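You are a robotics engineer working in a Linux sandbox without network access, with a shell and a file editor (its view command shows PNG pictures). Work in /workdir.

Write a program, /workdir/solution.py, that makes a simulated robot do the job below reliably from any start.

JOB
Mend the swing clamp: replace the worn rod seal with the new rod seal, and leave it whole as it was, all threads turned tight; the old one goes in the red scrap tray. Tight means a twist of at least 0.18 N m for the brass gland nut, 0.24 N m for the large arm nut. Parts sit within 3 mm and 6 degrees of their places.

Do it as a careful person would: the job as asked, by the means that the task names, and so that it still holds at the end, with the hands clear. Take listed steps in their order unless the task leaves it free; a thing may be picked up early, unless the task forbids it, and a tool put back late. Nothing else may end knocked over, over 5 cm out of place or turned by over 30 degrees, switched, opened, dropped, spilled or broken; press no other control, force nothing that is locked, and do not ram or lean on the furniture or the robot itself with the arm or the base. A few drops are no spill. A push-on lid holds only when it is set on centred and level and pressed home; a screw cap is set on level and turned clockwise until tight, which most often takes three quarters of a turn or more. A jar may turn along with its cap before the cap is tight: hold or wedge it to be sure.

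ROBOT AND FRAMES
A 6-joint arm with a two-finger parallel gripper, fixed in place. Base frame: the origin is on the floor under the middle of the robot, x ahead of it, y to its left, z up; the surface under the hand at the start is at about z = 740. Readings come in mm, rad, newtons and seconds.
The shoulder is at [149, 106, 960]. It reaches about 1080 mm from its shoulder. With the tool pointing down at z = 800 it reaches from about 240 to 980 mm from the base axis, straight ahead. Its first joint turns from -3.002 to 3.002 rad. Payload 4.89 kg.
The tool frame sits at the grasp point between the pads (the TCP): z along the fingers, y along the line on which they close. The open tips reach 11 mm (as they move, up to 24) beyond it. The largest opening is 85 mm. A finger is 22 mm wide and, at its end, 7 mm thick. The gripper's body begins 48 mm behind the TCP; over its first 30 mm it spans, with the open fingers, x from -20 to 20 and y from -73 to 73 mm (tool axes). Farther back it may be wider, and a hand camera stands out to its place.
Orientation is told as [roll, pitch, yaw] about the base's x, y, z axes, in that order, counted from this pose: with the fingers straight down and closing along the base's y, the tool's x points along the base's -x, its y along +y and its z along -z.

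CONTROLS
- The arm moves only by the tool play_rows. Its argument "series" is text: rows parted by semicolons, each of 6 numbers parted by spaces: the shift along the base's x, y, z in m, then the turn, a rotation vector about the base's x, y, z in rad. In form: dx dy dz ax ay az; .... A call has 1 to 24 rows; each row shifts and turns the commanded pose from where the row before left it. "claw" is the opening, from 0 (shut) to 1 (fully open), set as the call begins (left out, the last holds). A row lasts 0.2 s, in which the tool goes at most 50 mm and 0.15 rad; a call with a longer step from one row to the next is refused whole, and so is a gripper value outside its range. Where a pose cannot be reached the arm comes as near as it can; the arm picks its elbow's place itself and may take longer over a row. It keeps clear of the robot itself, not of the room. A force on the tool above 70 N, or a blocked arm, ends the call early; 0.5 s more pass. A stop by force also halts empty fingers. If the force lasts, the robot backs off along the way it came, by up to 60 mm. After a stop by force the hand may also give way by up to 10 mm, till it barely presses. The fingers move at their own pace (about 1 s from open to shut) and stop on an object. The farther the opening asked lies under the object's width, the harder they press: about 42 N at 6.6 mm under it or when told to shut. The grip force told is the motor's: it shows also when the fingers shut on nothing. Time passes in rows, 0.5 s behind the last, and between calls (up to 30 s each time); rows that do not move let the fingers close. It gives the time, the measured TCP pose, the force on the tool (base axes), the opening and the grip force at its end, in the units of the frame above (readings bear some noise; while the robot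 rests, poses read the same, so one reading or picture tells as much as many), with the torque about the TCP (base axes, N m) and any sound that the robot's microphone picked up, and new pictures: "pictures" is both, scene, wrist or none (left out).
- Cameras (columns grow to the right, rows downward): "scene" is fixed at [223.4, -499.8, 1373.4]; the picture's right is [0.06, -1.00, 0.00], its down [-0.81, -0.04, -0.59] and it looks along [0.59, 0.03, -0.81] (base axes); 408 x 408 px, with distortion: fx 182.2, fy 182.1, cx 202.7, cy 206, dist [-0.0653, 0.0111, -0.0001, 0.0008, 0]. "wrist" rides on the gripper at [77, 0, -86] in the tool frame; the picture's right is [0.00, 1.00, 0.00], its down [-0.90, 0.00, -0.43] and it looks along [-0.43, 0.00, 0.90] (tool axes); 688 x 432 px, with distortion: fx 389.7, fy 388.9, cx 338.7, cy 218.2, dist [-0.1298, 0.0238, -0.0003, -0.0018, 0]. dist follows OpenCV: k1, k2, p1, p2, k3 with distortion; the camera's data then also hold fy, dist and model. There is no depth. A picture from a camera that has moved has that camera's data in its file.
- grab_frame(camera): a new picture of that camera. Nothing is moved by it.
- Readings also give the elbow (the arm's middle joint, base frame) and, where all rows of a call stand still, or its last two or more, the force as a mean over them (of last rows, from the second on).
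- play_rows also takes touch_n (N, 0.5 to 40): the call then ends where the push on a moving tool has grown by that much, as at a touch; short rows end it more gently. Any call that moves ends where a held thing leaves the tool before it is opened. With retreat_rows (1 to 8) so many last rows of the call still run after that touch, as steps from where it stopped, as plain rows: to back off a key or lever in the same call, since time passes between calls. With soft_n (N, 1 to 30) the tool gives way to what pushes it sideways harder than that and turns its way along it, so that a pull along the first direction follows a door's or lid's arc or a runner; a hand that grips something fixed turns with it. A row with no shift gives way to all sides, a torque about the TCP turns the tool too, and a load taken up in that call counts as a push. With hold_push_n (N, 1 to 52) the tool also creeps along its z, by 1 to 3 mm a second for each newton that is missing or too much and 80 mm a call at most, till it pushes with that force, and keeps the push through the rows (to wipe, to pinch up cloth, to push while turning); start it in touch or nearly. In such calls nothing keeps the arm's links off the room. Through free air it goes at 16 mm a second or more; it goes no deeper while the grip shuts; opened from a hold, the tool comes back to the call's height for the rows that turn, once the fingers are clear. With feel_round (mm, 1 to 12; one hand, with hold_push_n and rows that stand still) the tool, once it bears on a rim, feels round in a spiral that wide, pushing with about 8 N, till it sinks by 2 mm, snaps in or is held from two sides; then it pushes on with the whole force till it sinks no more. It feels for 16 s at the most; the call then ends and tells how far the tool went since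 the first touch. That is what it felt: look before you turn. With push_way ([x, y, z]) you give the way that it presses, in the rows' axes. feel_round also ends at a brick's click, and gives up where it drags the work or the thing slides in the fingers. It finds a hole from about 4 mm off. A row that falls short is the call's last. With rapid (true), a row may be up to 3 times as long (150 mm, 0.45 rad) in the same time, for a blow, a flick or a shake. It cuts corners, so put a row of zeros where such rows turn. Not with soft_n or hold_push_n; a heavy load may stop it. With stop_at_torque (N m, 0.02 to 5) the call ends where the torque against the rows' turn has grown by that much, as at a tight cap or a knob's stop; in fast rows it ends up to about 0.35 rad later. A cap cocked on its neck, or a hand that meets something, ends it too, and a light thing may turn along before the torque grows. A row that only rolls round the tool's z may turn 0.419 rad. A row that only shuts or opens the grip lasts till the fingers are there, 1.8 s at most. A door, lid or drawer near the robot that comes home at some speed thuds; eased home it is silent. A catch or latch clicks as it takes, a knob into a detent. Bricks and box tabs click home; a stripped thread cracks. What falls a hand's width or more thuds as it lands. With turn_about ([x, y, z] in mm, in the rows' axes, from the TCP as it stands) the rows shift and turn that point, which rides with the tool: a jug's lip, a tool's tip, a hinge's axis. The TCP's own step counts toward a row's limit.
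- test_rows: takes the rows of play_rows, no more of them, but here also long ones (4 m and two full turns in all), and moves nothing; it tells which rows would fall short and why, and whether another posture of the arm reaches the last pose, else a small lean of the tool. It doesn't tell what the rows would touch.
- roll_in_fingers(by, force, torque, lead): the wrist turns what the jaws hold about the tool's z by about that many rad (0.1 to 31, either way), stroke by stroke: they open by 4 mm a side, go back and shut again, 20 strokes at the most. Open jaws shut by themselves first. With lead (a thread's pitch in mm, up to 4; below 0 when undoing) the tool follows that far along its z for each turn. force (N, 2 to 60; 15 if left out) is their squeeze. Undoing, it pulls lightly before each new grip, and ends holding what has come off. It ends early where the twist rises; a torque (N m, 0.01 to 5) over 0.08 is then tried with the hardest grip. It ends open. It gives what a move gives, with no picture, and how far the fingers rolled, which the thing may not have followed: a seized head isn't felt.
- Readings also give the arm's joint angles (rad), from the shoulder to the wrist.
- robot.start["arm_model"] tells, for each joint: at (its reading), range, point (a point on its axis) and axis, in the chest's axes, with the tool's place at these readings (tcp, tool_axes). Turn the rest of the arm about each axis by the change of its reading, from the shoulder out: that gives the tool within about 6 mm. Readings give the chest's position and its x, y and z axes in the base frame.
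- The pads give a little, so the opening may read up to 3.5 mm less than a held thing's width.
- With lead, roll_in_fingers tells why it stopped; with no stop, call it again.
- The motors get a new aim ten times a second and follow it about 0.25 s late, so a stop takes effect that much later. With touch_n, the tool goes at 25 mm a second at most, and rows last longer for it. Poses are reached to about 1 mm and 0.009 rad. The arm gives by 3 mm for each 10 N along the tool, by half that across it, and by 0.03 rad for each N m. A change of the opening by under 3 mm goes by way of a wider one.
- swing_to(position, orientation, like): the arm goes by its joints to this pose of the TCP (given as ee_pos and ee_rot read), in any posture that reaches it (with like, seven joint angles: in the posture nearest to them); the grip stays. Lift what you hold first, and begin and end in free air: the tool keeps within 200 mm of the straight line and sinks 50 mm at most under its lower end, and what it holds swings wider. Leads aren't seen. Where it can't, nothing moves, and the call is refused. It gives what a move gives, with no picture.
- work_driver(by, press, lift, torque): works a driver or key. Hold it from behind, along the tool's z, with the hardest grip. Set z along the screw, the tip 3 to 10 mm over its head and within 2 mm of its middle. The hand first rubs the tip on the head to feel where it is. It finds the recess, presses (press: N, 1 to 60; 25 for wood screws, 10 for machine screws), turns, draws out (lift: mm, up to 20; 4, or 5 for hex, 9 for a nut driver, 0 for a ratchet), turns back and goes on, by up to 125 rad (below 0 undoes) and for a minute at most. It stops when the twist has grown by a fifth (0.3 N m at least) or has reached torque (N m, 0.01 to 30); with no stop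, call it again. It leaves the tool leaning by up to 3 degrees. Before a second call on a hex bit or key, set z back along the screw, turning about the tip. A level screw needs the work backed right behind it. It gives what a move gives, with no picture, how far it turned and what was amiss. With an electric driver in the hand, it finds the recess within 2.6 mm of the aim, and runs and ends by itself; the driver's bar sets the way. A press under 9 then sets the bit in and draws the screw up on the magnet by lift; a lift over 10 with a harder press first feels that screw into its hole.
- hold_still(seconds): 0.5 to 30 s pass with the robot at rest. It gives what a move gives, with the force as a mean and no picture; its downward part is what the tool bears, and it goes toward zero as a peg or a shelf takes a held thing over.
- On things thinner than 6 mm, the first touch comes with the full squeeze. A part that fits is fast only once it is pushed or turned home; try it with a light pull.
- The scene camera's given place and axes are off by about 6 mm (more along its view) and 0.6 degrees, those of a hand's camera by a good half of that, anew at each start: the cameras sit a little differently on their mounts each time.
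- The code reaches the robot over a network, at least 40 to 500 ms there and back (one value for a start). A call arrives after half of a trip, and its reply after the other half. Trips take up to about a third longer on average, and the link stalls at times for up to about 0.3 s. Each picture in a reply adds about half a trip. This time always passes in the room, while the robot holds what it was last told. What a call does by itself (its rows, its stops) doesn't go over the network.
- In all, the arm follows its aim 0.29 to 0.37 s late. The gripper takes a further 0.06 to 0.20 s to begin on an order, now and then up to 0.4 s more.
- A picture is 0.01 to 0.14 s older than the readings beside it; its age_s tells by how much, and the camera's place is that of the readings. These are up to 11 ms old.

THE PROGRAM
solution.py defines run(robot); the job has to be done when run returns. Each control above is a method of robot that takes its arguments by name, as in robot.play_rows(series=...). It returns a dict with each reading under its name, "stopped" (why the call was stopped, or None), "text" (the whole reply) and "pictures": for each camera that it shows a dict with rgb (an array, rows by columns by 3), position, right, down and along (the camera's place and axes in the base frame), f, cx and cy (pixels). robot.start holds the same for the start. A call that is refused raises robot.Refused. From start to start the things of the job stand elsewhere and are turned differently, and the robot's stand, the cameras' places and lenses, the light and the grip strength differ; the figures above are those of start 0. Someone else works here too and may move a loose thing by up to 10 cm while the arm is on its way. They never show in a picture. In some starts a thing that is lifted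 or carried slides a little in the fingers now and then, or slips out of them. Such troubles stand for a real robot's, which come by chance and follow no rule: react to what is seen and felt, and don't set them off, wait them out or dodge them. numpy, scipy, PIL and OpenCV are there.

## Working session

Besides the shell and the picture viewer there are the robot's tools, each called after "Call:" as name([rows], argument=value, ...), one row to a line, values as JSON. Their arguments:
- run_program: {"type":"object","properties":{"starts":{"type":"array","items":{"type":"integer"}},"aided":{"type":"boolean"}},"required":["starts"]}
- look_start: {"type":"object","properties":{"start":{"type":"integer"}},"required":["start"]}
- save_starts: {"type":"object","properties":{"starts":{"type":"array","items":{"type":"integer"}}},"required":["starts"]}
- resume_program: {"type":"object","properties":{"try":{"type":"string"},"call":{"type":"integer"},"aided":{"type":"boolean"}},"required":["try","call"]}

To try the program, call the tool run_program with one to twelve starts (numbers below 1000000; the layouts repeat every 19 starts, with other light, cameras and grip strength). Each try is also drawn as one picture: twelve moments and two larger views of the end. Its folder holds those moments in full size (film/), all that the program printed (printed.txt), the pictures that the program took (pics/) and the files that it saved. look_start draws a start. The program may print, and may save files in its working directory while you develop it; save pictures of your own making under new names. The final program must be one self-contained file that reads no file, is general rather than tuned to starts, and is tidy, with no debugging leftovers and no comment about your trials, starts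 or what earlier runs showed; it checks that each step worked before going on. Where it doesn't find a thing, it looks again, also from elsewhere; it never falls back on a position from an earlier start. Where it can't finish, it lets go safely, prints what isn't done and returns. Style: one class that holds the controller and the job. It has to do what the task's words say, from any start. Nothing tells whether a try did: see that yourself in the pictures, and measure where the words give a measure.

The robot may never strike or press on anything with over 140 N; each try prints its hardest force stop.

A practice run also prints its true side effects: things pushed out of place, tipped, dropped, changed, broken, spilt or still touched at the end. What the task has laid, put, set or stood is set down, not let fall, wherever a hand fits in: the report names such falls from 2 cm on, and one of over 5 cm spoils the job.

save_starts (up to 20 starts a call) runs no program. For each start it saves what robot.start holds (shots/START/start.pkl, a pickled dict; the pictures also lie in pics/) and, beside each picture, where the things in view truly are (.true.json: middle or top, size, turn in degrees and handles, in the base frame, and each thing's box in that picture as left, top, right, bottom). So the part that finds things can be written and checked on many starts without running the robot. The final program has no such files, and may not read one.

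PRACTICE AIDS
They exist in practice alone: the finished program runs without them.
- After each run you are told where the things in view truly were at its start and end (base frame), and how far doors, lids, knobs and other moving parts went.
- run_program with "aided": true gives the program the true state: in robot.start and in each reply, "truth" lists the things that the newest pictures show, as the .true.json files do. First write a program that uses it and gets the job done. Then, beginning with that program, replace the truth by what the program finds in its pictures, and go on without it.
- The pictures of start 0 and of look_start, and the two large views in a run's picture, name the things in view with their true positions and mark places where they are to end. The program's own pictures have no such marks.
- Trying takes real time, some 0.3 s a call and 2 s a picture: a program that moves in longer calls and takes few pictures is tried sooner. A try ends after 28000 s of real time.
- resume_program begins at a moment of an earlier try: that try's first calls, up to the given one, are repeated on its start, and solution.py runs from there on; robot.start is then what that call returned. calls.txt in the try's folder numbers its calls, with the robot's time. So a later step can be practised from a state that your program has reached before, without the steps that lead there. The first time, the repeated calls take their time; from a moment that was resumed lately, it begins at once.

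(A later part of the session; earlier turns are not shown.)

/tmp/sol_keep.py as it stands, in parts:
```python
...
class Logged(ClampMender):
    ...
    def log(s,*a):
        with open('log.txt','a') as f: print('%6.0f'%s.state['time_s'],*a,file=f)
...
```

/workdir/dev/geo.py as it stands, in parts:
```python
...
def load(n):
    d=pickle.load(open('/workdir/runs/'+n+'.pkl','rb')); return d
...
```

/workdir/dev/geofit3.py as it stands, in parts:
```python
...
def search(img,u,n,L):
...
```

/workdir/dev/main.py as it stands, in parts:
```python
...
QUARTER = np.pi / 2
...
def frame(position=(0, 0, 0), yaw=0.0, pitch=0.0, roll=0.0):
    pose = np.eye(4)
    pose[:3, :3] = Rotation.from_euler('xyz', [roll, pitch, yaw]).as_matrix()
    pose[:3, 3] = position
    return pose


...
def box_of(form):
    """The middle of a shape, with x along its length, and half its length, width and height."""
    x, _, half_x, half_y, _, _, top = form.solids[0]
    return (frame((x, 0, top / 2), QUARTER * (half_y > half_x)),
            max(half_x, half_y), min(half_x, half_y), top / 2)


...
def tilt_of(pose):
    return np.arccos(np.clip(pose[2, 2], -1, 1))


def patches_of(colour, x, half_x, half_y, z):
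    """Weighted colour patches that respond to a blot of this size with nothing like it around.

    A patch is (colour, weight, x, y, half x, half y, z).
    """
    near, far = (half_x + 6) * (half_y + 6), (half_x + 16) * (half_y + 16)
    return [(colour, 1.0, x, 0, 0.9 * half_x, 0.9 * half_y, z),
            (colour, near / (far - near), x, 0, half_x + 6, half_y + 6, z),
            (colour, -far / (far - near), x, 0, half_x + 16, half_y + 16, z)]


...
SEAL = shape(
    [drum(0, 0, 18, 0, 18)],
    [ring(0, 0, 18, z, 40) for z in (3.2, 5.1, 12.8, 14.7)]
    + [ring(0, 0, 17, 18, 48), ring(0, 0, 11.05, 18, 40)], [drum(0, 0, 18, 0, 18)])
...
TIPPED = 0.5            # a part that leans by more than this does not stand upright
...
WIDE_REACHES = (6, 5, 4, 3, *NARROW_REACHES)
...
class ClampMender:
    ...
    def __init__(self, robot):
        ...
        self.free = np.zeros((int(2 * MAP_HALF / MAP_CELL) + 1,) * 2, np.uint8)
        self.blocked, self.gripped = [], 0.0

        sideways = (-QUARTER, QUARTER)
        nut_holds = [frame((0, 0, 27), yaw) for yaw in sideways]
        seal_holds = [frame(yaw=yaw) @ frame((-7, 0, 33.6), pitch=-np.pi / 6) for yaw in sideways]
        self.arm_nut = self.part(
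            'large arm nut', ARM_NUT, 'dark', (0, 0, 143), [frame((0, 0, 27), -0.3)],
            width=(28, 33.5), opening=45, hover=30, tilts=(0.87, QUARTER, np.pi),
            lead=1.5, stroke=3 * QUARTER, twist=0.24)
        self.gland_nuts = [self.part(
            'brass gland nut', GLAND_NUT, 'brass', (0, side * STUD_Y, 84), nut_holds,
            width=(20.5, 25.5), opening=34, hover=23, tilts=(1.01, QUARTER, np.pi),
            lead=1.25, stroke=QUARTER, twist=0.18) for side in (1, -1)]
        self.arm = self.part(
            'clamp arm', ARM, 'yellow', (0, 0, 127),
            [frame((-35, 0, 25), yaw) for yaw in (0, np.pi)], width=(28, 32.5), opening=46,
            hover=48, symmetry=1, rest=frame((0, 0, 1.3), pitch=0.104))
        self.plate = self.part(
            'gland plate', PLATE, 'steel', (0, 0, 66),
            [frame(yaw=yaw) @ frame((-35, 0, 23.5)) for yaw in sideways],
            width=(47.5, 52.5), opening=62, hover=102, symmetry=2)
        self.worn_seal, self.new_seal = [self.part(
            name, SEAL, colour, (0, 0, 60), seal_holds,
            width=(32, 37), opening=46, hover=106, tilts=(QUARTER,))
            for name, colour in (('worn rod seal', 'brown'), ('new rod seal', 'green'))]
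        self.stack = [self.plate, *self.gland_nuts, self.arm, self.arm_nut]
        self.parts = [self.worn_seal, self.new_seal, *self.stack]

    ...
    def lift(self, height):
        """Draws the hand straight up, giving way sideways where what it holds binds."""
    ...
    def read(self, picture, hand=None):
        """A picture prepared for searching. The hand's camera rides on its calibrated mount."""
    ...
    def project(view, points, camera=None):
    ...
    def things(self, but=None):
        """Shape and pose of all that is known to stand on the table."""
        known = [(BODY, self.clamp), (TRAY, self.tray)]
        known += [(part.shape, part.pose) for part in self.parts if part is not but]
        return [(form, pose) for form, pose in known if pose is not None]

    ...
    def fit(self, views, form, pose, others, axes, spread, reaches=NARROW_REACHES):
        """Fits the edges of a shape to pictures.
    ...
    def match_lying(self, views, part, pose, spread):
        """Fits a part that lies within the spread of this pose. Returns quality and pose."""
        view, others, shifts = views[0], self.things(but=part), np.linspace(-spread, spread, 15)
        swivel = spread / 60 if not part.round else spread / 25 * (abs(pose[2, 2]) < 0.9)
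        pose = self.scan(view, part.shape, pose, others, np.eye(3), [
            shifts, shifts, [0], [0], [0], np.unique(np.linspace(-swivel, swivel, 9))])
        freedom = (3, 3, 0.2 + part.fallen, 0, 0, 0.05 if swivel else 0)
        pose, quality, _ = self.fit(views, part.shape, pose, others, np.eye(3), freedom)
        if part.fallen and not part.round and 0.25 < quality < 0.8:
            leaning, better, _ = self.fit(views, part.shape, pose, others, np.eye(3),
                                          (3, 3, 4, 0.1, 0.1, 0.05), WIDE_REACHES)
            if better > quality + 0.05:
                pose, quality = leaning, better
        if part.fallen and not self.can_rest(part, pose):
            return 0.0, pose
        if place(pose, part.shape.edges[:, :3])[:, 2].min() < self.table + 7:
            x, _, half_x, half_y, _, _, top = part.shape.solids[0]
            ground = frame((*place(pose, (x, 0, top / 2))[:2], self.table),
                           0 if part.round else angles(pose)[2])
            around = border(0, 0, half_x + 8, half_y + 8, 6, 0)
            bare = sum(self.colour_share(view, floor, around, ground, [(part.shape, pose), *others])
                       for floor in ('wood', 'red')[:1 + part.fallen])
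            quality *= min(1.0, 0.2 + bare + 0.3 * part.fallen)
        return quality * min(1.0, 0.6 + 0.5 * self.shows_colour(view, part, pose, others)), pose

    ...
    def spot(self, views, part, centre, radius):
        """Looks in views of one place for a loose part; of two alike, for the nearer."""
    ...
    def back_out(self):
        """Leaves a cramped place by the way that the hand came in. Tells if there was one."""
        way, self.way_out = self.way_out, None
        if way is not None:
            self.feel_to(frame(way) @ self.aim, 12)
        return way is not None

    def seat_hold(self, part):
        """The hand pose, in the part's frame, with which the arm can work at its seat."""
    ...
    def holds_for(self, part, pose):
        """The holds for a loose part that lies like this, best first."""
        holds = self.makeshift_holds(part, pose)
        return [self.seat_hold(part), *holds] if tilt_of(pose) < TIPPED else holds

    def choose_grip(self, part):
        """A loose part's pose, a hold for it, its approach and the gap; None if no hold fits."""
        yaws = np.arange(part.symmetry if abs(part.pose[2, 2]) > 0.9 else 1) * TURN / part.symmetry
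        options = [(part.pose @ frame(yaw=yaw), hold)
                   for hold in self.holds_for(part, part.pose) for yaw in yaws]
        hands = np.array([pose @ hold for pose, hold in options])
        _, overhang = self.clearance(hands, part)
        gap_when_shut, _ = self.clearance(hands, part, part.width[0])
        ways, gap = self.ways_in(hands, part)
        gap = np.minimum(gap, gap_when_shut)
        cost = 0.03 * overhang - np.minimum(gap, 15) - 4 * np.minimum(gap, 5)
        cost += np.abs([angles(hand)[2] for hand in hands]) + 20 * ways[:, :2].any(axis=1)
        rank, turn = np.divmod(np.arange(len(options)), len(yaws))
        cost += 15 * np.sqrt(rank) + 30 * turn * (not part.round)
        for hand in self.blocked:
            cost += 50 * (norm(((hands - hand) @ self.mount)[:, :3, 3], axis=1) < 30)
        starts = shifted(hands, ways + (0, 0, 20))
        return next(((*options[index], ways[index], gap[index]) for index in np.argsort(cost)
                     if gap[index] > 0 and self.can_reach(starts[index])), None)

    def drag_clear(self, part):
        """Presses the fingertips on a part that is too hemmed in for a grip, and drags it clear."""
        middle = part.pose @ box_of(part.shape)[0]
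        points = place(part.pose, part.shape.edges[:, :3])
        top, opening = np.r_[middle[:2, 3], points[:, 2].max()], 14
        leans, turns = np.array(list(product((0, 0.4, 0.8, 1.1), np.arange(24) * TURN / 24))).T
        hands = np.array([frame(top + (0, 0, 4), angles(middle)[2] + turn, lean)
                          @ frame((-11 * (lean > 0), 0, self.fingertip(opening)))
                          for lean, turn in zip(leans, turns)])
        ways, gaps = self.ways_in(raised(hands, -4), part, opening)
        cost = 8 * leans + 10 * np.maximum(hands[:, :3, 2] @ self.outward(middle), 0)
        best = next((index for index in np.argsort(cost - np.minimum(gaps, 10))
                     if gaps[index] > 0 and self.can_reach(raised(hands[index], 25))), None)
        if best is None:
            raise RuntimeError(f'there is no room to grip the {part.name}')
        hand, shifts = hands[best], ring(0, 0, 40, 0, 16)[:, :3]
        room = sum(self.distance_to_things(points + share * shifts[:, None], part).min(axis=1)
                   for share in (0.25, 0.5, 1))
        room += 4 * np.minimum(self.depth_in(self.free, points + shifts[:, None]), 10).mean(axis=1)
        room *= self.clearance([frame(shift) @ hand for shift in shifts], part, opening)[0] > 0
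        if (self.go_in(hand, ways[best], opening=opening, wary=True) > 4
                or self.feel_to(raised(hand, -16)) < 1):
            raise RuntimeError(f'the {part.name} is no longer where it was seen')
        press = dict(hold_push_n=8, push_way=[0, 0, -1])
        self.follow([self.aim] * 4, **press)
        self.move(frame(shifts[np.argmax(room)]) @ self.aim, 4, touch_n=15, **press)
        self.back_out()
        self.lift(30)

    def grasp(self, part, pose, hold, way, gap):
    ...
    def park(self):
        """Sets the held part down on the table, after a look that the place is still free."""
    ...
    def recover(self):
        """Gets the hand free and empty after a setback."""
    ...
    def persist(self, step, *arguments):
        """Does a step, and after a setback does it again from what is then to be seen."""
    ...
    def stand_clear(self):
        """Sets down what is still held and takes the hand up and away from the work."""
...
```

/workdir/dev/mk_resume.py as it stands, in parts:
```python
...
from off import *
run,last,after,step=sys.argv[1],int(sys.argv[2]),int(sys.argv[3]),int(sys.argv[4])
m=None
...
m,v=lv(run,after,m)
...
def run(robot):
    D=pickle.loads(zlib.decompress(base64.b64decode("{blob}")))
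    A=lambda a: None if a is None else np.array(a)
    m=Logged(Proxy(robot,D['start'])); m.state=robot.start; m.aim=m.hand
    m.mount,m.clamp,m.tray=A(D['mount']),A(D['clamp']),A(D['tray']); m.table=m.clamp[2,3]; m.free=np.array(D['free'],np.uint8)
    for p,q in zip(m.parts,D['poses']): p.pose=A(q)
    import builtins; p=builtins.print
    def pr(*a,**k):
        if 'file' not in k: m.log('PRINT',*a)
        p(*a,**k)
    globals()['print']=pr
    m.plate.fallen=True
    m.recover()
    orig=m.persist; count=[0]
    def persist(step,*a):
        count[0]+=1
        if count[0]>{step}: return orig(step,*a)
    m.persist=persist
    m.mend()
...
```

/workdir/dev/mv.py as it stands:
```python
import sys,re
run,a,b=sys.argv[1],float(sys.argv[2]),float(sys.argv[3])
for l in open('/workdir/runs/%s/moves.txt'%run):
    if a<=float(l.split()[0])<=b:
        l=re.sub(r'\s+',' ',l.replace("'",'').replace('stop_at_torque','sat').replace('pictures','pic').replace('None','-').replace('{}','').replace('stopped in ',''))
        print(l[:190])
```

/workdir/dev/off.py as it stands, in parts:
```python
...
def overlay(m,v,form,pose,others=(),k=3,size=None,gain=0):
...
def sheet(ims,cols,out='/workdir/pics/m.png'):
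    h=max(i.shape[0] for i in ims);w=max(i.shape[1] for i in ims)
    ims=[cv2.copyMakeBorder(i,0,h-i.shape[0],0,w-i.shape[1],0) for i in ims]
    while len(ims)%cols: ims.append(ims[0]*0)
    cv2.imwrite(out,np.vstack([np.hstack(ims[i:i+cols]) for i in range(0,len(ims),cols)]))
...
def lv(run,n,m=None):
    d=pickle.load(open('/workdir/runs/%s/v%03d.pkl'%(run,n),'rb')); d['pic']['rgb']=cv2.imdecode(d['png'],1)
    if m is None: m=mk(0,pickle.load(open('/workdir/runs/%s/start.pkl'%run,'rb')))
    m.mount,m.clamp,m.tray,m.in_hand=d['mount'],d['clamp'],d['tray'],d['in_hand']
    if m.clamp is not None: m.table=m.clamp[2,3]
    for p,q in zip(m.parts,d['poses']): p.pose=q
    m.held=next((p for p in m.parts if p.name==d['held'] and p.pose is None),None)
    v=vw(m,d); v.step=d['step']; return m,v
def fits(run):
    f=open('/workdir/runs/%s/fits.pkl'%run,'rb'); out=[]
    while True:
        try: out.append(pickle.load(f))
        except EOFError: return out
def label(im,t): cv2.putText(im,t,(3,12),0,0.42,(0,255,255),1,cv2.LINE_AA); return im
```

```bash
cd /workdir/dev; grep 'fit v' ../runs/052_start141/log.txt | awk '$1>245 && $1<735' | python3 -c "
import sys,re,collections
best=collections.OrderedDict()
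for l in sys.stdin:
    v=l.split()[2]; q=float(re.search(r' q([0-9.]+)',l).group(1))
    if v not in best or q>best[v][0]: best[v]=(q,l.rstrip()[:150])
for q,l in best.values(): print(l)
" | head -16
python3 - <<'E'
from off import *
run='052_start141'; F=fits(run); ims=[]
ns=sorted({f[0] for f in F if f[1]=='match_lying'})
import re
T={}
for l in open(f'/workdir/runs/{run}/log.txt'):
    if 'fit v' in l: T[int(l.split()[2][1:])]=int(l.split()[0])
for n in [n for n in ns if 245<T[n]<385][:9]:
    f=max([f for f in F if f[0]==n],key=lambda f:f[4]); m,v=lv(run,n)
    ims.append(label(overlay(m,v,SEAL,f[3],m.things(but=m.new_seal),size=300),'v%d q%.2f'%(n,f[4])))
sheet(ims,3)
E
```

```text
   257   fit v26 match_lying SEAL q0.58 [ 645.7  -304.16  740.32] [ 0. -0.  0.] new rod s err [ 0.7  -1.16 -6.68] yaw 47.0 tilt 28
   272   fit v29 match_lying SEAL q0.55 [ 645.53 -303.73  741.36] [ 0. -0.  0.] new rod s err [ 0.53 -0.73 -5.64] yaw 47.0 tilt 28
   285   fit v30 match_lying SEAL q0.43 [ 644.95 -304.9   741.86] [  0.  -0. 180.] new rod s err [-0.05 -1.9  -5.14] yaw 47.0 tilt 28
   297   fit v31 match_lying SEAL q0.48 [ 644.58 -302.78  757.8 ] [  0.    90.   117.83] new rod s err [-4.62  8.17  1.8 ] yaw 47.0 tilt 28
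   302   fit v32 match_lying SEAL q0.67 [ 639.88 -294.37  757.76] [  0.   90.  -58.3] new rod s err [-0.39  0.97  1.76] yaw 47.0 tilt 28
   319   fit v35 match_lying SEAL q0.56 [ 645.58 -303.71  741.12] [ 0. -0.  0.] new rod s err [ 0.58 -0.71 -5.88] yaw 47.0 tilt 28
   331   fit v36 match_lying SEAL q0.37 [ 646.39 -304.13  740.98] [  0.  -0. 165.] new rod s err [ 1.39 -1.13 -6.02] yaw 47.0 tilt 28
   343   fit v37 match_lying SEAL q0.52 [ 646.8  -297.38  739.74] [ 0. -0.  0.] new rod s err [ 1.8   5.62 -7.26] yaw 47.0 tilt 28
   349   fit v38 match_lying SEAL q0.64 [ 639.62 -293.45  757.89] [  0.    90.   -59.96] new rod s err [-0.88  1.76  1.89] yaw 47.0 tilt 28
   366   fit v41 match_lying SEAL q0.56 [ 645.83 -303.74  740.99] [ 0. -0.  0.] new rod s err [ 0.83 -0.74 -6.01] yaw 47.0 tilt 28
   379   fit v42 match_lying SEAL q0.35 [ 643.24 -303.22  740.61] [   0.   -0. -165.] new rod s err [-1.76 -0.22 -6.39] yaw 47.0 tilt 28
   391   fit v43 match_lying SEAL q0.50 [ 640.71 -295.54  757.7 ] [  0.    90.   -61.38] new rod s err [ 0.03 -0.44  1.7 ] yaw 47.0 tilt 28
   397   fit v44 match_lying SEAL q0.62 [ 646.74 -302.89  740.32] [ 0. -0.  0.] new rod s err [ 1.74  0.11 -6.68] yaw 47.0 tilt 28
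   413   fit v47 match_lying SEAL q0.54 [ 645.56 -303.7   741.91] [ 0. -0.  0.] new rod s err [ 0.56 -0.7  -5.09] yaw 47.0 tilt 28
   427   fit v48 match_lying SEAL q0.44 [ 646.33 -305.32  742.25] [  0.  -0. 150.] new rod s err [ 1.33 -2.32 -4.75] yaw 47.0 tilt 28
   439   fit v49 match_lying SEAL q0.50 [ 640.85 -309.21  757.96] [  0.    90.   100.23] new rod s err [-5.74  2.65  1.96] yaw 47.0 tilt 28
```

View /workdir/pics/m.png

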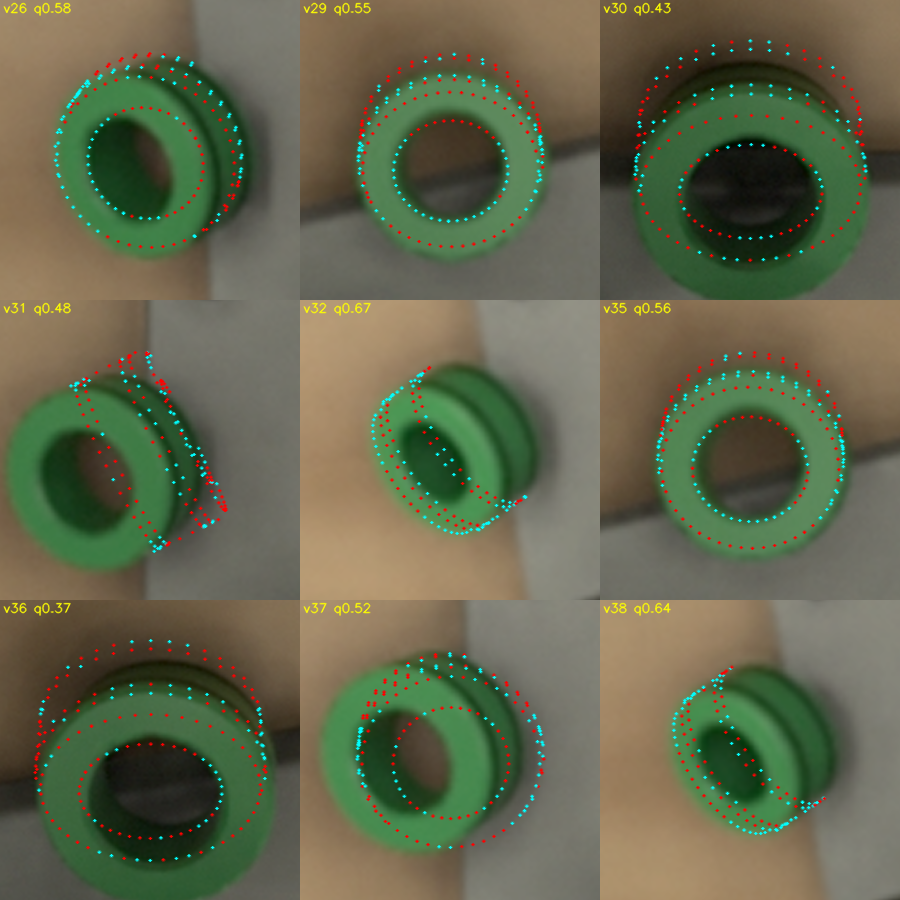

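```bash
cd /workdir/dev; cp main.py main_v13a.py; python3 - <<'E'
s=open('main.py').read()
def rep(old,new):
    global s
    assert s.count(old)==1,(s.count(old),old); s=s.replace(old,new)
rep('''        swivel = spread / 60 if not part.round else spread / 25 * (abs(pose[2, 2]) < 0.9)
''','''        swivel = spread / 60 if not part.round else spread / 25 * (not is_level(pose))
''')
rep('''        if part.fallen and not part.round and 0.25 < quality < 0.8:
            leaning, better, _ = self.fit(views, part.shape, pose, others, np.eye(3),
                                          (3, 3, 4, 0.1, 0.1, 0.05), WIDE_REACHES)
''','''        if part.fallen and swivel and 0.25 + 0.1 * part.round < quality < 0.8:
            axes = frame(yaw=np.arctan2(-pose[0, 1], pose[1, 1]))[:3, :3]
            leaning, better, _ = self.fit(views, part.shape, pose, others, axes,
                                          (3, 3, 4, 0.1 * (not part.round), 0.1, 0.05), WIDE_REACHES)
''')
rep('''def patches_of(''','''def is_level(pose):
    """Whether a pose stands upright or upside down."""
    return abs(pose[2, 2]) > 0.99


def patches_of(''')
rep("np.arange(part.symmetry if abs(part.pose[2, 2]) > 0.9 else 1)","np.arange(part.symmetry if is_level(part.pose) else 1)")
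rep("tilts=(0.87, QUARTER, np.pi)","tilts=(0.45, 0.87, QUARTER, 2.7, np.pi)")
rep("tilts=(1.01, QUARTER, np.pi)","tilts=(0.5, 1.01, QUARTER, 2.6, np.pi)")
rep("tilts=(QUARTER,))","tilts=(0.5, QUARTER))")
open('main.py','w').write(s)
E
cat > t_round.py <<'E'
import sys,glob,os,importlib
mod=importlib.import_module(sys.argv[1]); sys.modules['main']=mod
from off import *
from multiprocessing import Pool
import warnings; warnings.filterwarnings('ignore')
def sets():
    out=[]
    for d in sorted(glob.glob('/workdir/runs/0[3-5]*')):
        run=os.path.basename(d)
        if not os.path.exists(d+'/fits.pkl') or not os.path.exists(d+'/start.pkl'): continue
        F=fits(run); names={}
        for f in F:
            if f[1]=='match_lying': names[f[0]]=f[2]
        for n,name in names.items():
            if name in('SEAL','GLAND_NUT','ARM_NUT') and n-1 not in names and n>3:
                try: rot=[pickle.load(open(d+'/v%03d.pkl'%k,'rb'))['ee_rot'] for k in (n-2,n-1,n)]
                except Exception: continue
                if np.abs(np.array(rot)[:,2]-[0,-1.3,1.3]).max()<0.15: out.append((run,n,name))
    return out
def job(a):
    run,n,name=a
    try: m,v=lv(run,n-2); vs=[v]+[lv(run,k,m)[1] for k in (n-1,n)]
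    except Exception as e: return None
    if not vs[0].truth: return None
    part=next((p for p in m.parts if p.name in v.step and p.round and p.pose is not None),None)
    cands=[p for p in m.parts if p.shape is globals()[name] and p.pose is not None]
    if not cands: return None
    part=min(cands,key=lambda p:norm(m.project(v,p.pose[:3,3])-(344,200)))
    part.fallen=True; mid=part.pose[:3,3].copy()
    ts=[t for t in v.truth if 'centre' in t and t['name']==part.name]
    t=min(ts,key=lambda t:norm(mid-t['centre']),default=None)
    res=[]; orig=m.match_lying
    def ml(*a): r=orig(*a); res.append(r); return r
    m.match_lying=ml; t0=time.time()
    ok=m.spot(vs,part,mid,50); q=max([r[0] for r in res if ok and r[1] is not None and np.allclose(r[1],part.pose)] or [0])
    c=(part.pose@box_of(part.shape)[0])[:3,3]
    return '%-13s v%-3d %-9s ok %d q %.2f tilt %3.0f true %3s err %4.1f  %.0fs'%(run,n,name,ok,q,np.degrees(tilt_of(part.pose)),t and t['tilt'],norm(c-t['centre']) if t else -1,time.time()-t0)
if __name__=='__main__':
    S=sets(); seen={}; T=[]
    for s in S:
        seen[s[0]]=seen.get(s[0],0)+1
        if seen[s[0]]<=3: T.append(s)
    print(len(S),len(T),file=sys.stderr)
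    with Pool(2) as p:
        for r in p.imap(job,T[-60:]):
            if r: print(r,flush=True)
E
export OMP_NUM_THREADS=1; (timeout 200 python3 t_round.py main_v13a > /tmp/a.txt; timeout 360 python3 t_round.py main > /tmp/b.txt); paste /tmp/a.txt <(cut -c30- /tmp/b.txt)
```

```text
033_start20   v43  GLAND_NUT ok 1 q 0.86 tilt  58 true  58 err  1.0  2s	ok 1 q 0.86 tilt  58 true  58 err  1.0  6s
033_start20   v49  GLAND_NUT ok 1 q 0.93 tilt   0 true   0 err  0.8  2s	ok 1 q 0.95 tilt   3 true   0 err  1.1  6s
037_start104  v37  GLAND_NUT ok 1 q 0.75 tilt  90 true  90 err  0.6  2s	ok 1 q 0.75 tilt  90 true  90 err  0.6  6s
037_start104  v41  GLAND_NUT ok 1 q 0.74 tilt  90 true  90 err  0.5  2s	ok 1 q 0.80 tilt  87 true  90 err  0.5  6s
037_start104  v47  GLAND_NUT ok 1 q 0.81 tilt  58 true  58 err  0.7  2s	ok 1 q 0.84 tilt  59 true  58 err  0.6  7s
037_start113  v42  GLAND_NUT ok 1 q 0.94 tilt   0 true   0 err  0.4  2s	ok 1 q 0.96 tilt   3 true   0 err  0.4  6s
037_start119  v49  ARM_NUT   ok 1 q 0.88 tilt 180 true 180 err  1.8  2s	ok 1 q 0.88 tilt 180 true 180 err  1.8  6s
037_start119  v55  ARM_NUT   ok 0 q 0.00 tilt  50 true  90 err 145.6  4s	ok 0 q 0.00 tilt  50 true  90 err 145.6  10s
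037_start119  v59  ARM_NUT   ok 0 q 0.00 tilt  90 true  90 err 141.4  7s	ok 0 q 0.00 tilt  90 true  90 err 141.4  17s
041_start128  v52  ARM_NUT   ok 1 q 0.88 tilt  90 true  90 err  0.7  2s	ok 1 q 0.88 tilt  90 true  90 err  0.7  6s
041_start128  v58  ARM_NUT   ok 1 q 0.93 tilt   0 true   0 err  0.4  1s	ok 1 q 0.93 tilt   1 true   0 err  0.3  6s
041_start130  v47  GLAND_NUT ok 1 q 0.82 tilt 180 true 180 err  1.3  2s	ok 1 q 0.82 tilt 180 true 180 err  1.3  7s
041_start130  v54  GLAND_NUT ok 1 q 0.93 tilt   0 true   0 err  0.7  2s	ok 1 q 0.93 tilt   4 true   0 err  1.0  6s
042_start11   v15  ARM_NUT   ok 1 q 0.86 tilt   0 true   0 err  0.7  2s	ok 1 q 0.87 tilt   3 true   0 err  0.4  6s
042_start11   v21  ARM_NUT   ok 1 q 0.87 tilt   0 true   0 err  0.6  2s	ok 1 q 0.91 tilt   3 true   0 err  0.8  6s
042_start14   v15  ARM_NUT   ok 1 q 0.72 tilt   0 true   0 err  1.5  2s	ok 1 q 0.75 tilt   5 true   0 err  0.6  6s
042_start14   v21  ARM_NUT   ok 1 q 0.84 tilt   0 true   0 err  0.2  2s	ok 1 q 0.84 tilt   0 true   0 err  0.2  5s
042_start3    v15  ARM_NUT   ok 1 q 0.89 tilt   0 true   0 err  0.4  2s	ok 1 q 0.89 tilt   0 true   0 err  0.4  6s
042_start3    v21  ARM_NUT   ok 1 q 0.92 tilt   0 true   0 err  0.8  2s	ok 1 q 0.94 tilt   2 true   0 err  0.8  6s
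042_start8    v15  ARM_NUT   ok 1 q 0.86 tilt   0 true   0 err  0.6  2s	ok 1 q 0.89 tilt   3 true   0 err  0.3  6s
042_start8    v21  ARM_NUT   ok 1 q 0.89 tilt   0 true   0 err  0.7  2s	ok 1 q 0.91 tilt   2 true   0 err  0.5  6s
044_start134  v28  SEAL      ok 1 q 0.61 tilt   0 true   0 err  1.0  3s	ok 1 q 0.63 tilt   2 true   0 err  1.1  7s
044_start141  v22  GLAND_NUT ok 1 q 0.84 tilt   0 true   0 err  0.3  2s	ok 1 q 0.84 tilt   0 true   0 err  0.3  6s
044_start141  v33  SEAL      ok 1 q 0.58 tilt   0 true 180 err  0.5  1s	ok 1 q 0.58 tilt   0 true 180 err  0.5  3s
046_start147  v15  ARM_NUT   ok 1 q 0.89 tilt   0 true   0 err  0.4  2s	ok 1 q 0.89 tilt   0 true   0 err  0.4  6s
046_start147  v50  GLAND_NUT ok 1 q 0.81 tilt  90 true  90 err  0.7  2s	ok 1 q 0.81 tilt  90 true  90 err  0.7  6s
046_start147  v56  GLAND_NUT ok 1 q 0.92 tilt   0 true   0 err  0.7  2s	ok 1 q 0.92 tilt   0 true   0 err  0.7  6s
046_start150  v15  ARM_NUT   ok 1 q 0.86 tilt  90 true  90 err  0.8  1s	ok 1 q 0.86 tilt  90 true  90 err  0.8  6s
046_start150  v21  ARM_NUT   ok 1 q 0.89 tilt   0 true   0 err  0.3  2s	ok 1 q 0.93 tilt   3 true   0 err  0.1  6s
046_start150  v26  ARM_NUT   ok 1 q 0.87 tilt   0 true   0 err  0.5  1s	ok 1 q 0.89 tilt   2 true   0 err  0.3  6s
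046_start154  v43  GLAND_NUT ok 1 q 0.80 tilt  90 true  90 err  0.7  2s	ok 1 q 0.80 tilt  90 true  90 err  0.7  7s
046_start154  v49  GLAND_NUT ok 1 q 0.84 tilt 180 true 180 err  0.8  2s	ok 1 q 0.84 tilt 180 true 180 err  0.8  7s
046_start154  v54  GLAND_NUT ok 1 q 0.76 tilt  90 true  90 err  0.6  2s	ok 1 q 0.76 tilt  90 true  90 err  0.6  7s
048_start141  v16  ARM_NUT   ok 1 q 0.82 tilt   0 true   0 err  0.3  2s	ok 1 q 0.84 tilt   3 true   0 err  0.3  6s
048_start141  v21  ARM_NUT   ok 1 q 0.57 tilt  50 true 157 err  2.3  2s	ok 1 q 0.79 tilt 159 true 157 err  0.9  7s
052_start141  v16  SEAL      ok 1 q 0.65 tilt   0 true   0 err  0.8  4s	ok 1 q 0.69 tilt   6 true   0 err  1.7  11s
052_start141  v25  SEAL      ok 1 q 0.63 tilt   0 true   0 err  0.7  2s	ok 1 q 0.67 tilt   4 true   0 err  1.7  7s
052_start141  v29  SEAL      ok 1 q 0.55 tilt   0 true  28 err  5.7  3s	ok 1 q 0.74 tilt  32 true  28 err  0.7  8s
052_start144  v22  ARM_NUT   ok 1 q 0.74 tilt   0 true   0 err  0.2  7s	ok 1 q 0.75 tilt   6 true   0 err  0.5  18s
052_start144  v26  ARM_NUT   ok 1 q 0.73 tilt  50 true  51 err  0.8  6s	ok 1 q 0.78 tilt  53 true  51 err  1.0  16s
052_start144  v32  ARM_NUT   ok 1 q 0.80 tilt   0 true   0 err  0.4  2s	ok 1 q 0.80 tilt   0 true   0 err  0.4  6s58 41
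58 41
```

```bash
cd /workdir/dev; python3 - <<'E'
s=open('main.py').read()
def rep(old,new):
    global s
    assert s.count(old)==1,(s.count(old),old); s=s.replace(old,new)
rep('''            leaning, better, _ = self.fit(views, part.shape, pose, others, axes,
                                          (3, 3, 4, 0.1 * (not part.round), 0.1, 0.05), WIDE_REACHES)
            if better > quality + 0.05:
''','''            freedom = (3, 3, 4, 0 if part.round else 0.1, 0.1, 0.05)
            leaning, better, _ = self.fit(views, part.shape, pose, others, axes, freedom,
                                          WIDE_REACHES)
            if better > quality + 0.05 and not (part.round and is_level(leaning)):
''')
rep("return abs(pose[2, 2]) > 0.99","return abs(pose[2, 2]) > 0.975")
rep('''        return [self.seat_hold(part), *holds] if tilt_of(pose) < TIPPED else holds
''','''        upright = tilt_of(pose) < TIPPED and (is_level(pose) or not part.round)
        return [self.seat_hold(part), *holds] if upright else holds
''')
open('main.py','w').write(s)
E
awk 'length>100' main.py; export OMP_NUM_THREADS=1; timeout 400 python3 t_round.py main > /tmp/b.txt; cat /tmp/b.txt | cut -c1-80
```

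```text
033_start20   v43  GLAND_NUT ok 1 q 0.86 tilt  58 true  58 err  1.0  6s
033_start20   v49  GLAND_NUT ok 1 q 0.93 tilt   0 true   0 err  0.8  7s
037_start104  v37  GLAND_NUT ok 1 q 0.75 tilt  90 true  90 err  0.6  7s
037_start104  v41  GLAND_NUT ok 1 q 0.80 tilt  87 true  90 err  0.5  7s
037_start104  v47  GLAND_NUT ok 1 q 0.84 tilt  59 true  58 err  0.6  7s
037_start113  v42  GLAND_NUT ok 1 q 0.94 tilt   0 true   0 err  0.4  6s
037_start119  v49  ARM_NUT   ok 1 q 0.88 tilt 180 true 180 err  1.8  6s
037_start119  v55  ARM_NUT   ok 0 q 0.00 tilt  50 true  90 err 145.6  11s
037_start119  v59  ARM_NUT   ok 0 q 0.00 tilt  90 true  90 err 141.4  17s
041_start128  v52  ARM_NUT   ok 1 q 0.88 tilt  90 true  90 err  0.7  7s
041_start128  v58  ARM_NUT   ok 1 q 0.93 tilt   0 true   0 err  0.4  6s
041_start130  v47  GLAND_NUT ok 1 q 0.82 tilt 180 true 180 err  1.3  7s
041_start130  v54  GLAND_NUT ok 1 q 0.93 tilt   0 true   0 err  0.7  7s
042_start11   v15  ARM_NUT   ok 1 q 0.86 tilt   0 true   0 err  0.7  6s
042_start11   v21  ARM_NUT   ok 1 q 0.87 tilt   0 true   0 err  0.6  6s
042_start14   v15  ARM_NUT   ok 1 q 0.72 tilt   0 true   0 err  1.5  6s
042_start14   v21  ARM_NUT   ok 1 q 0.84 tilt   0 true   0 err  0.2  6s
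042_start3    v15  ARM_NUT   ok 1 q 0.89 tilt   0 true   0 err  0.4  6s
042_start3    v21  ARM_NUT   ok 1 q 0.92 tilt   0 true   0 err  0.8  6s
042_start8    v15  ARM_NUT   ok 1 q 0.86 tilt   0 true   0 err  0.6  6s
042_start8    v21  ARM_NUT   ok 1 q 0.89 tilt   0 true   0 err  0.7  7s
044_start134  v28  SEAL      ok 1 q 0.61 tilt   0 true   0 err  1.0  8s
044_start141  v22  GLAND_NUT ok 1 q 0.84 tilt   0 true   0 err  0.3  6s
044_start141  v33  SEAL      ok 1 q 0.58 tilt   0 true 180 err  0.5  3s
046_start147  v15  ARM_NUT   ok 1 q 0.89 tilt   0 true   0 err  0.4  6s
046_start147  v50  GLAND_NUT ok 1 q 0.81 tilt  90 true  90 err  0.7  7s
046_start147  v56  GLAND_NUT ok 1 q 0.92 tilt   0 true   0 err  0.7  6s
046_start150  v15  ARM_NUT   ok 1 q 0.86 tilt  90 true  90 err  0.8  7s
046_start150  v21  ARM_NUT   ok 1 q 0.89 tilt   0 true   0 err  0.3  6s
046_start150  v26  ARM_NUT   ok 1 q 0.87 tilt   0 true   0 err  0.5  6s
046_start154  v43  GLAND_NUT ok 1 q 0.80 tilt  90 true  90 err  0.7  6s
046_start154  v49  GLAND_NUT ok 1 q 0.84 tilt 180 true 180 err  0.8  7s
046_start154  v54  GLAND_NUT ok 1 q 0.76 tilt  90 true  90 err  0.6  7s
048_start141  v16  ARM_NUT   ok 1 q 0.82 tilt   0 true   0 err  0.3  6s
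048_start141  v21  ARM_NUT   ok 1 q 0.79 tilt 159 true 157 err  0.9  7s
052_start141  v16  SEAL      ok 1 q 0.65 tilt   0 true   0 err  0.8  11s
052_start141  v25  SEAL      ok 1 q 0.63 tilt   0 true   0 err  0.7  7s
052_start141  v29  SEAL      ok 1 q 0.74 tilt  32 true  28 err  0.7  9s
052_start144  v22  ARM_NUT   ok 1 q 0.74 tilt   0 true   0 err  0.2  18s
052_start144  v26  ARM_NUT   ok 1 q 0.78 tilt  53 true  51 err  1.0  16s
052_start144  v32  ARM_NUT   ok 1 q 0.80 tilt   0 true   0 err  0.4  6s
58 41
```

```bash
cd /workdir/dev; python3 - <<'E'
s=open('mk_resume.py').read()
s=s.replace("int(sys.argv[4])","sys.argv[4]")
a=s.index("    m.plate.fallen=True")
s=s[:a]+"""    part=m.{step}; part.fallen=True
    m.recover(); m.persist(m.pick_up,part); m.log('REGAINED'); m.park(); m.stand_clear()
''')
"""
open('mk_resume3.py','w').write(s)
E
awk '$2>240 && $2<260' ../runs/052_start141/calls.txt | grep play_rows | tr '\n' ';'; echo; awk '$2>196 && $2<206' ../runs/048_start141/calls.txt | grep play_rows| tr '\n' ';'; python3 mk_resume3.py 052_start141 25 26 new_seal > wrap_resume.py; cat main.py wrap.py wrap_resume.py > ../solution.py; python3 mv.py 2>/dev/null; cd ..; python3 dev/mv.py 052_start141 239 258 | cut -c1-190
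```

```text
152 241.4 s play_rows;153 244.1 s play_rows;154 246.0 s play_rows;157 247.8 s play_rows;158 253.2 s play_rows;159 254.9 s play_rows;160 256.2 s play_rows;161 257.1 s play_rows;
94 196.2 s play_rows;95 197.5 s play_rows;101 200.0 s play_rows;104 202.0 s play_rows;105 203.3 s play_rows;106 204.2 s play_rows; 239 7 - {touch_n: 4.0} aim [ 629.66 -268.19 792.02] [-0. 1.1 -2.62] err [ 0.94 0.89 -0.02 -3.98 2.31 2.54] F [-0.2, -0.3, 0.2] M [-0.01, 0.01, 0.02] w 14.0 g 0.1 
 240 4 - {touch_n: 4.0} aim [ 629.66 -268.19 788.7 ] [-0. 1.1 -2.62] err [ 1.14 0.89 0. -2.18 1.04 2.32] F [-0.4, 0.7, 1.6] M [0.04, -0.04, -0.01] w 14.0 g 0.0 row 3: the force on the tool c
 241 4 - {hold_push_n: 8, push_way: [0, 0, -1]} aim [ 630.7 -267.5 788.5] [ 0. 1.1 -2.61] err [0. 0. 0. 0. 0. 0.] F [-0.56, 0.79, 6.91] M [0.17, -0.07, -0.02] w 14.0 g 0.4 
 244 10 - {touch_n: 15, hold_push_n: 8, push_way: [0, 0, -1]} aim [ 631. -305.8 788.5] [ 0. 1.1 -2.61] err [0. 0. 0. 0. 0. 0.] F [0.0, 2.9, 9.1] M [0.23, -0.08, 0.04] w 14.0 g 2.0 
 246 6 - {touch_n: 15} aim [ 631. -305.8 818.5] [ 0. 1.1 -2.61] err [ 0. -1.2 -2.3 -2.5 4.33 -8. ] F [0.8, -0.5, 0.6] M [-0.02, 0.0, -0.03] w 14.0 g 0.0 
 248 4 85 aim [ 631. -305.8 941.89] [ 0. 1.1 -2.61] err [-0.8 -1.3 -3.09 -2.01 3.46 -2. ] F [-0.6, 0.1, 0.5] M [0.01, 0.05, -0.02] w 85.4 g 0.0 
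 255 29 85 aim [ 637.48 -258.25 941.89] [ 0. -0. 0.] err [-1.58 -0.15 -2.99 0.99 -7. -3. ] F [-0.01, -0.09, 0.23] M [-0.03, 0.01, 0.03] w 85.4 g 0.0 
 256 3 - aim [ 637.48 -258.25 941.89] [ 0. -0. 0.] err [-0.08 -0.15 0.51 3.99 -5.01 -3.99] F [-0.06, -0.25, -0.11] M [0.01, 0.01, 0.02] w 85.4 g 0.0 
 257 1 - {pic: wrist} aim [ 637.48 -258.25 941.89] [ 0. -0. 0.] err [ 0.02 -0.15 0.51 1.99 -5. -3.99] F [0.09, 0.08, -0.49] M [0.01, 0.02, -0.04] w 85.4 g 0.0 
```

```bash
cd /workdir/dev; python3 - <<'E'
s=open('main.py').read()
old="""4, touch_n=15, **press)
        self.back_out()
        self.lift(30)
"""
assert s.count(old)==1
s=s.replace(old,"""4, touch_n=15, **press)
        self.recover()
""")
open('main.py','w').write(s)
E
cat main.py wrap.py wrap_resume.py > ../solution.py
```

```text
(no output)
```

Call:
resume_program(try="052_start141", call=160, aided=true)

```text
start 141: the program ran to its end; ended at 397 s after 83 calls; force stops 0; side effects: none; picture: runs/053_start141/film.png
truly, at the start (base frame, mm): new rod seal middle [629.0, -424.0, 749.0], turned 5.0 degrees; gland plate middle [690.0, -220.0, 815.0], turned -90.0 degrees; clamp arm middle [655.0, -220.0, 871.0], turned -90.0 degrees; brass gland nut middle [690.0, -174.0, 833.0], turned -90.0 degrees; brass gland nut middle [690.0, -266.0, 833.0], turned -90.0 degrees; large arm nut middle [690.0, -220.0, 893.0], turned -90.0 degrees; scrap top [710.0, 20.0, 744.0], turned -90.0 degrees; red scrap tray middle [710.0, 20.0, 755.0], turned -90.0 degrees
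truly, at the end (base frame, mm): new rod seal middle [631.0, -364.0, 749.0], turned -41.0 degrees; gland plate middle [690.0, -220.0, 815.0], turned -90.0 degrees; clamp arm middle [655.0, -220.0, 871.0], turned -90.0 degrees; brass gland nut middle [690.0, -174.0, 833.0], turned -90.0 degrees; brass gland nut middle [690.0, -266.0, 833.0], turned -90.0 degrees; large arm nut middle [690.0, -220.0, 893.0], turned -90.0 degrees; scrap top [710.0, 20.0, 744.0], turned -90.0 degrees; red scrap tray middle [710.0, 20.0, 755.0], turned -90.0 degrees
```

```bash
cd /workdir; grep -v -e share -e 'fit v' runs/053_start141/log.txt | cut -c1-150; awk 'length>100' dev/main.py; cp dev/main.py dev/main_v13.py; cp dev/main.py solution.py; python3 - <<'E'
import ast,re
s=open('solution.py').read(); t=ast.parse(s)
names=[n.name for n in ast.walk(t) if isinstance(n,ast.FunctionDef)]+[x.id for n in t.body if isinstance(n,ast.Assign) for y in n.targets for x in ast.walk(y) if isinstance(x,ast.Name)]
print('unused:',[n for n in names if len(re.findall(r'\b'+n+r'\b',s))<2])
E
diff dev/main_v12.py solution.py | grep -c '^[<>]'
```

```text
   256 RECOVER
   256 STEP pick_up new rod seal calls 0
   312   slid new rod seal True [-0.75 -0.03 -0.16  0.    2.83 -0.  ]
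   368 REGAINED
   376   slid new rod seal True [-0.34  0.06 -0.29  0.    0.6  -0.  ]
   387 RECOVER
unused: ['run', '__init__']
147
```

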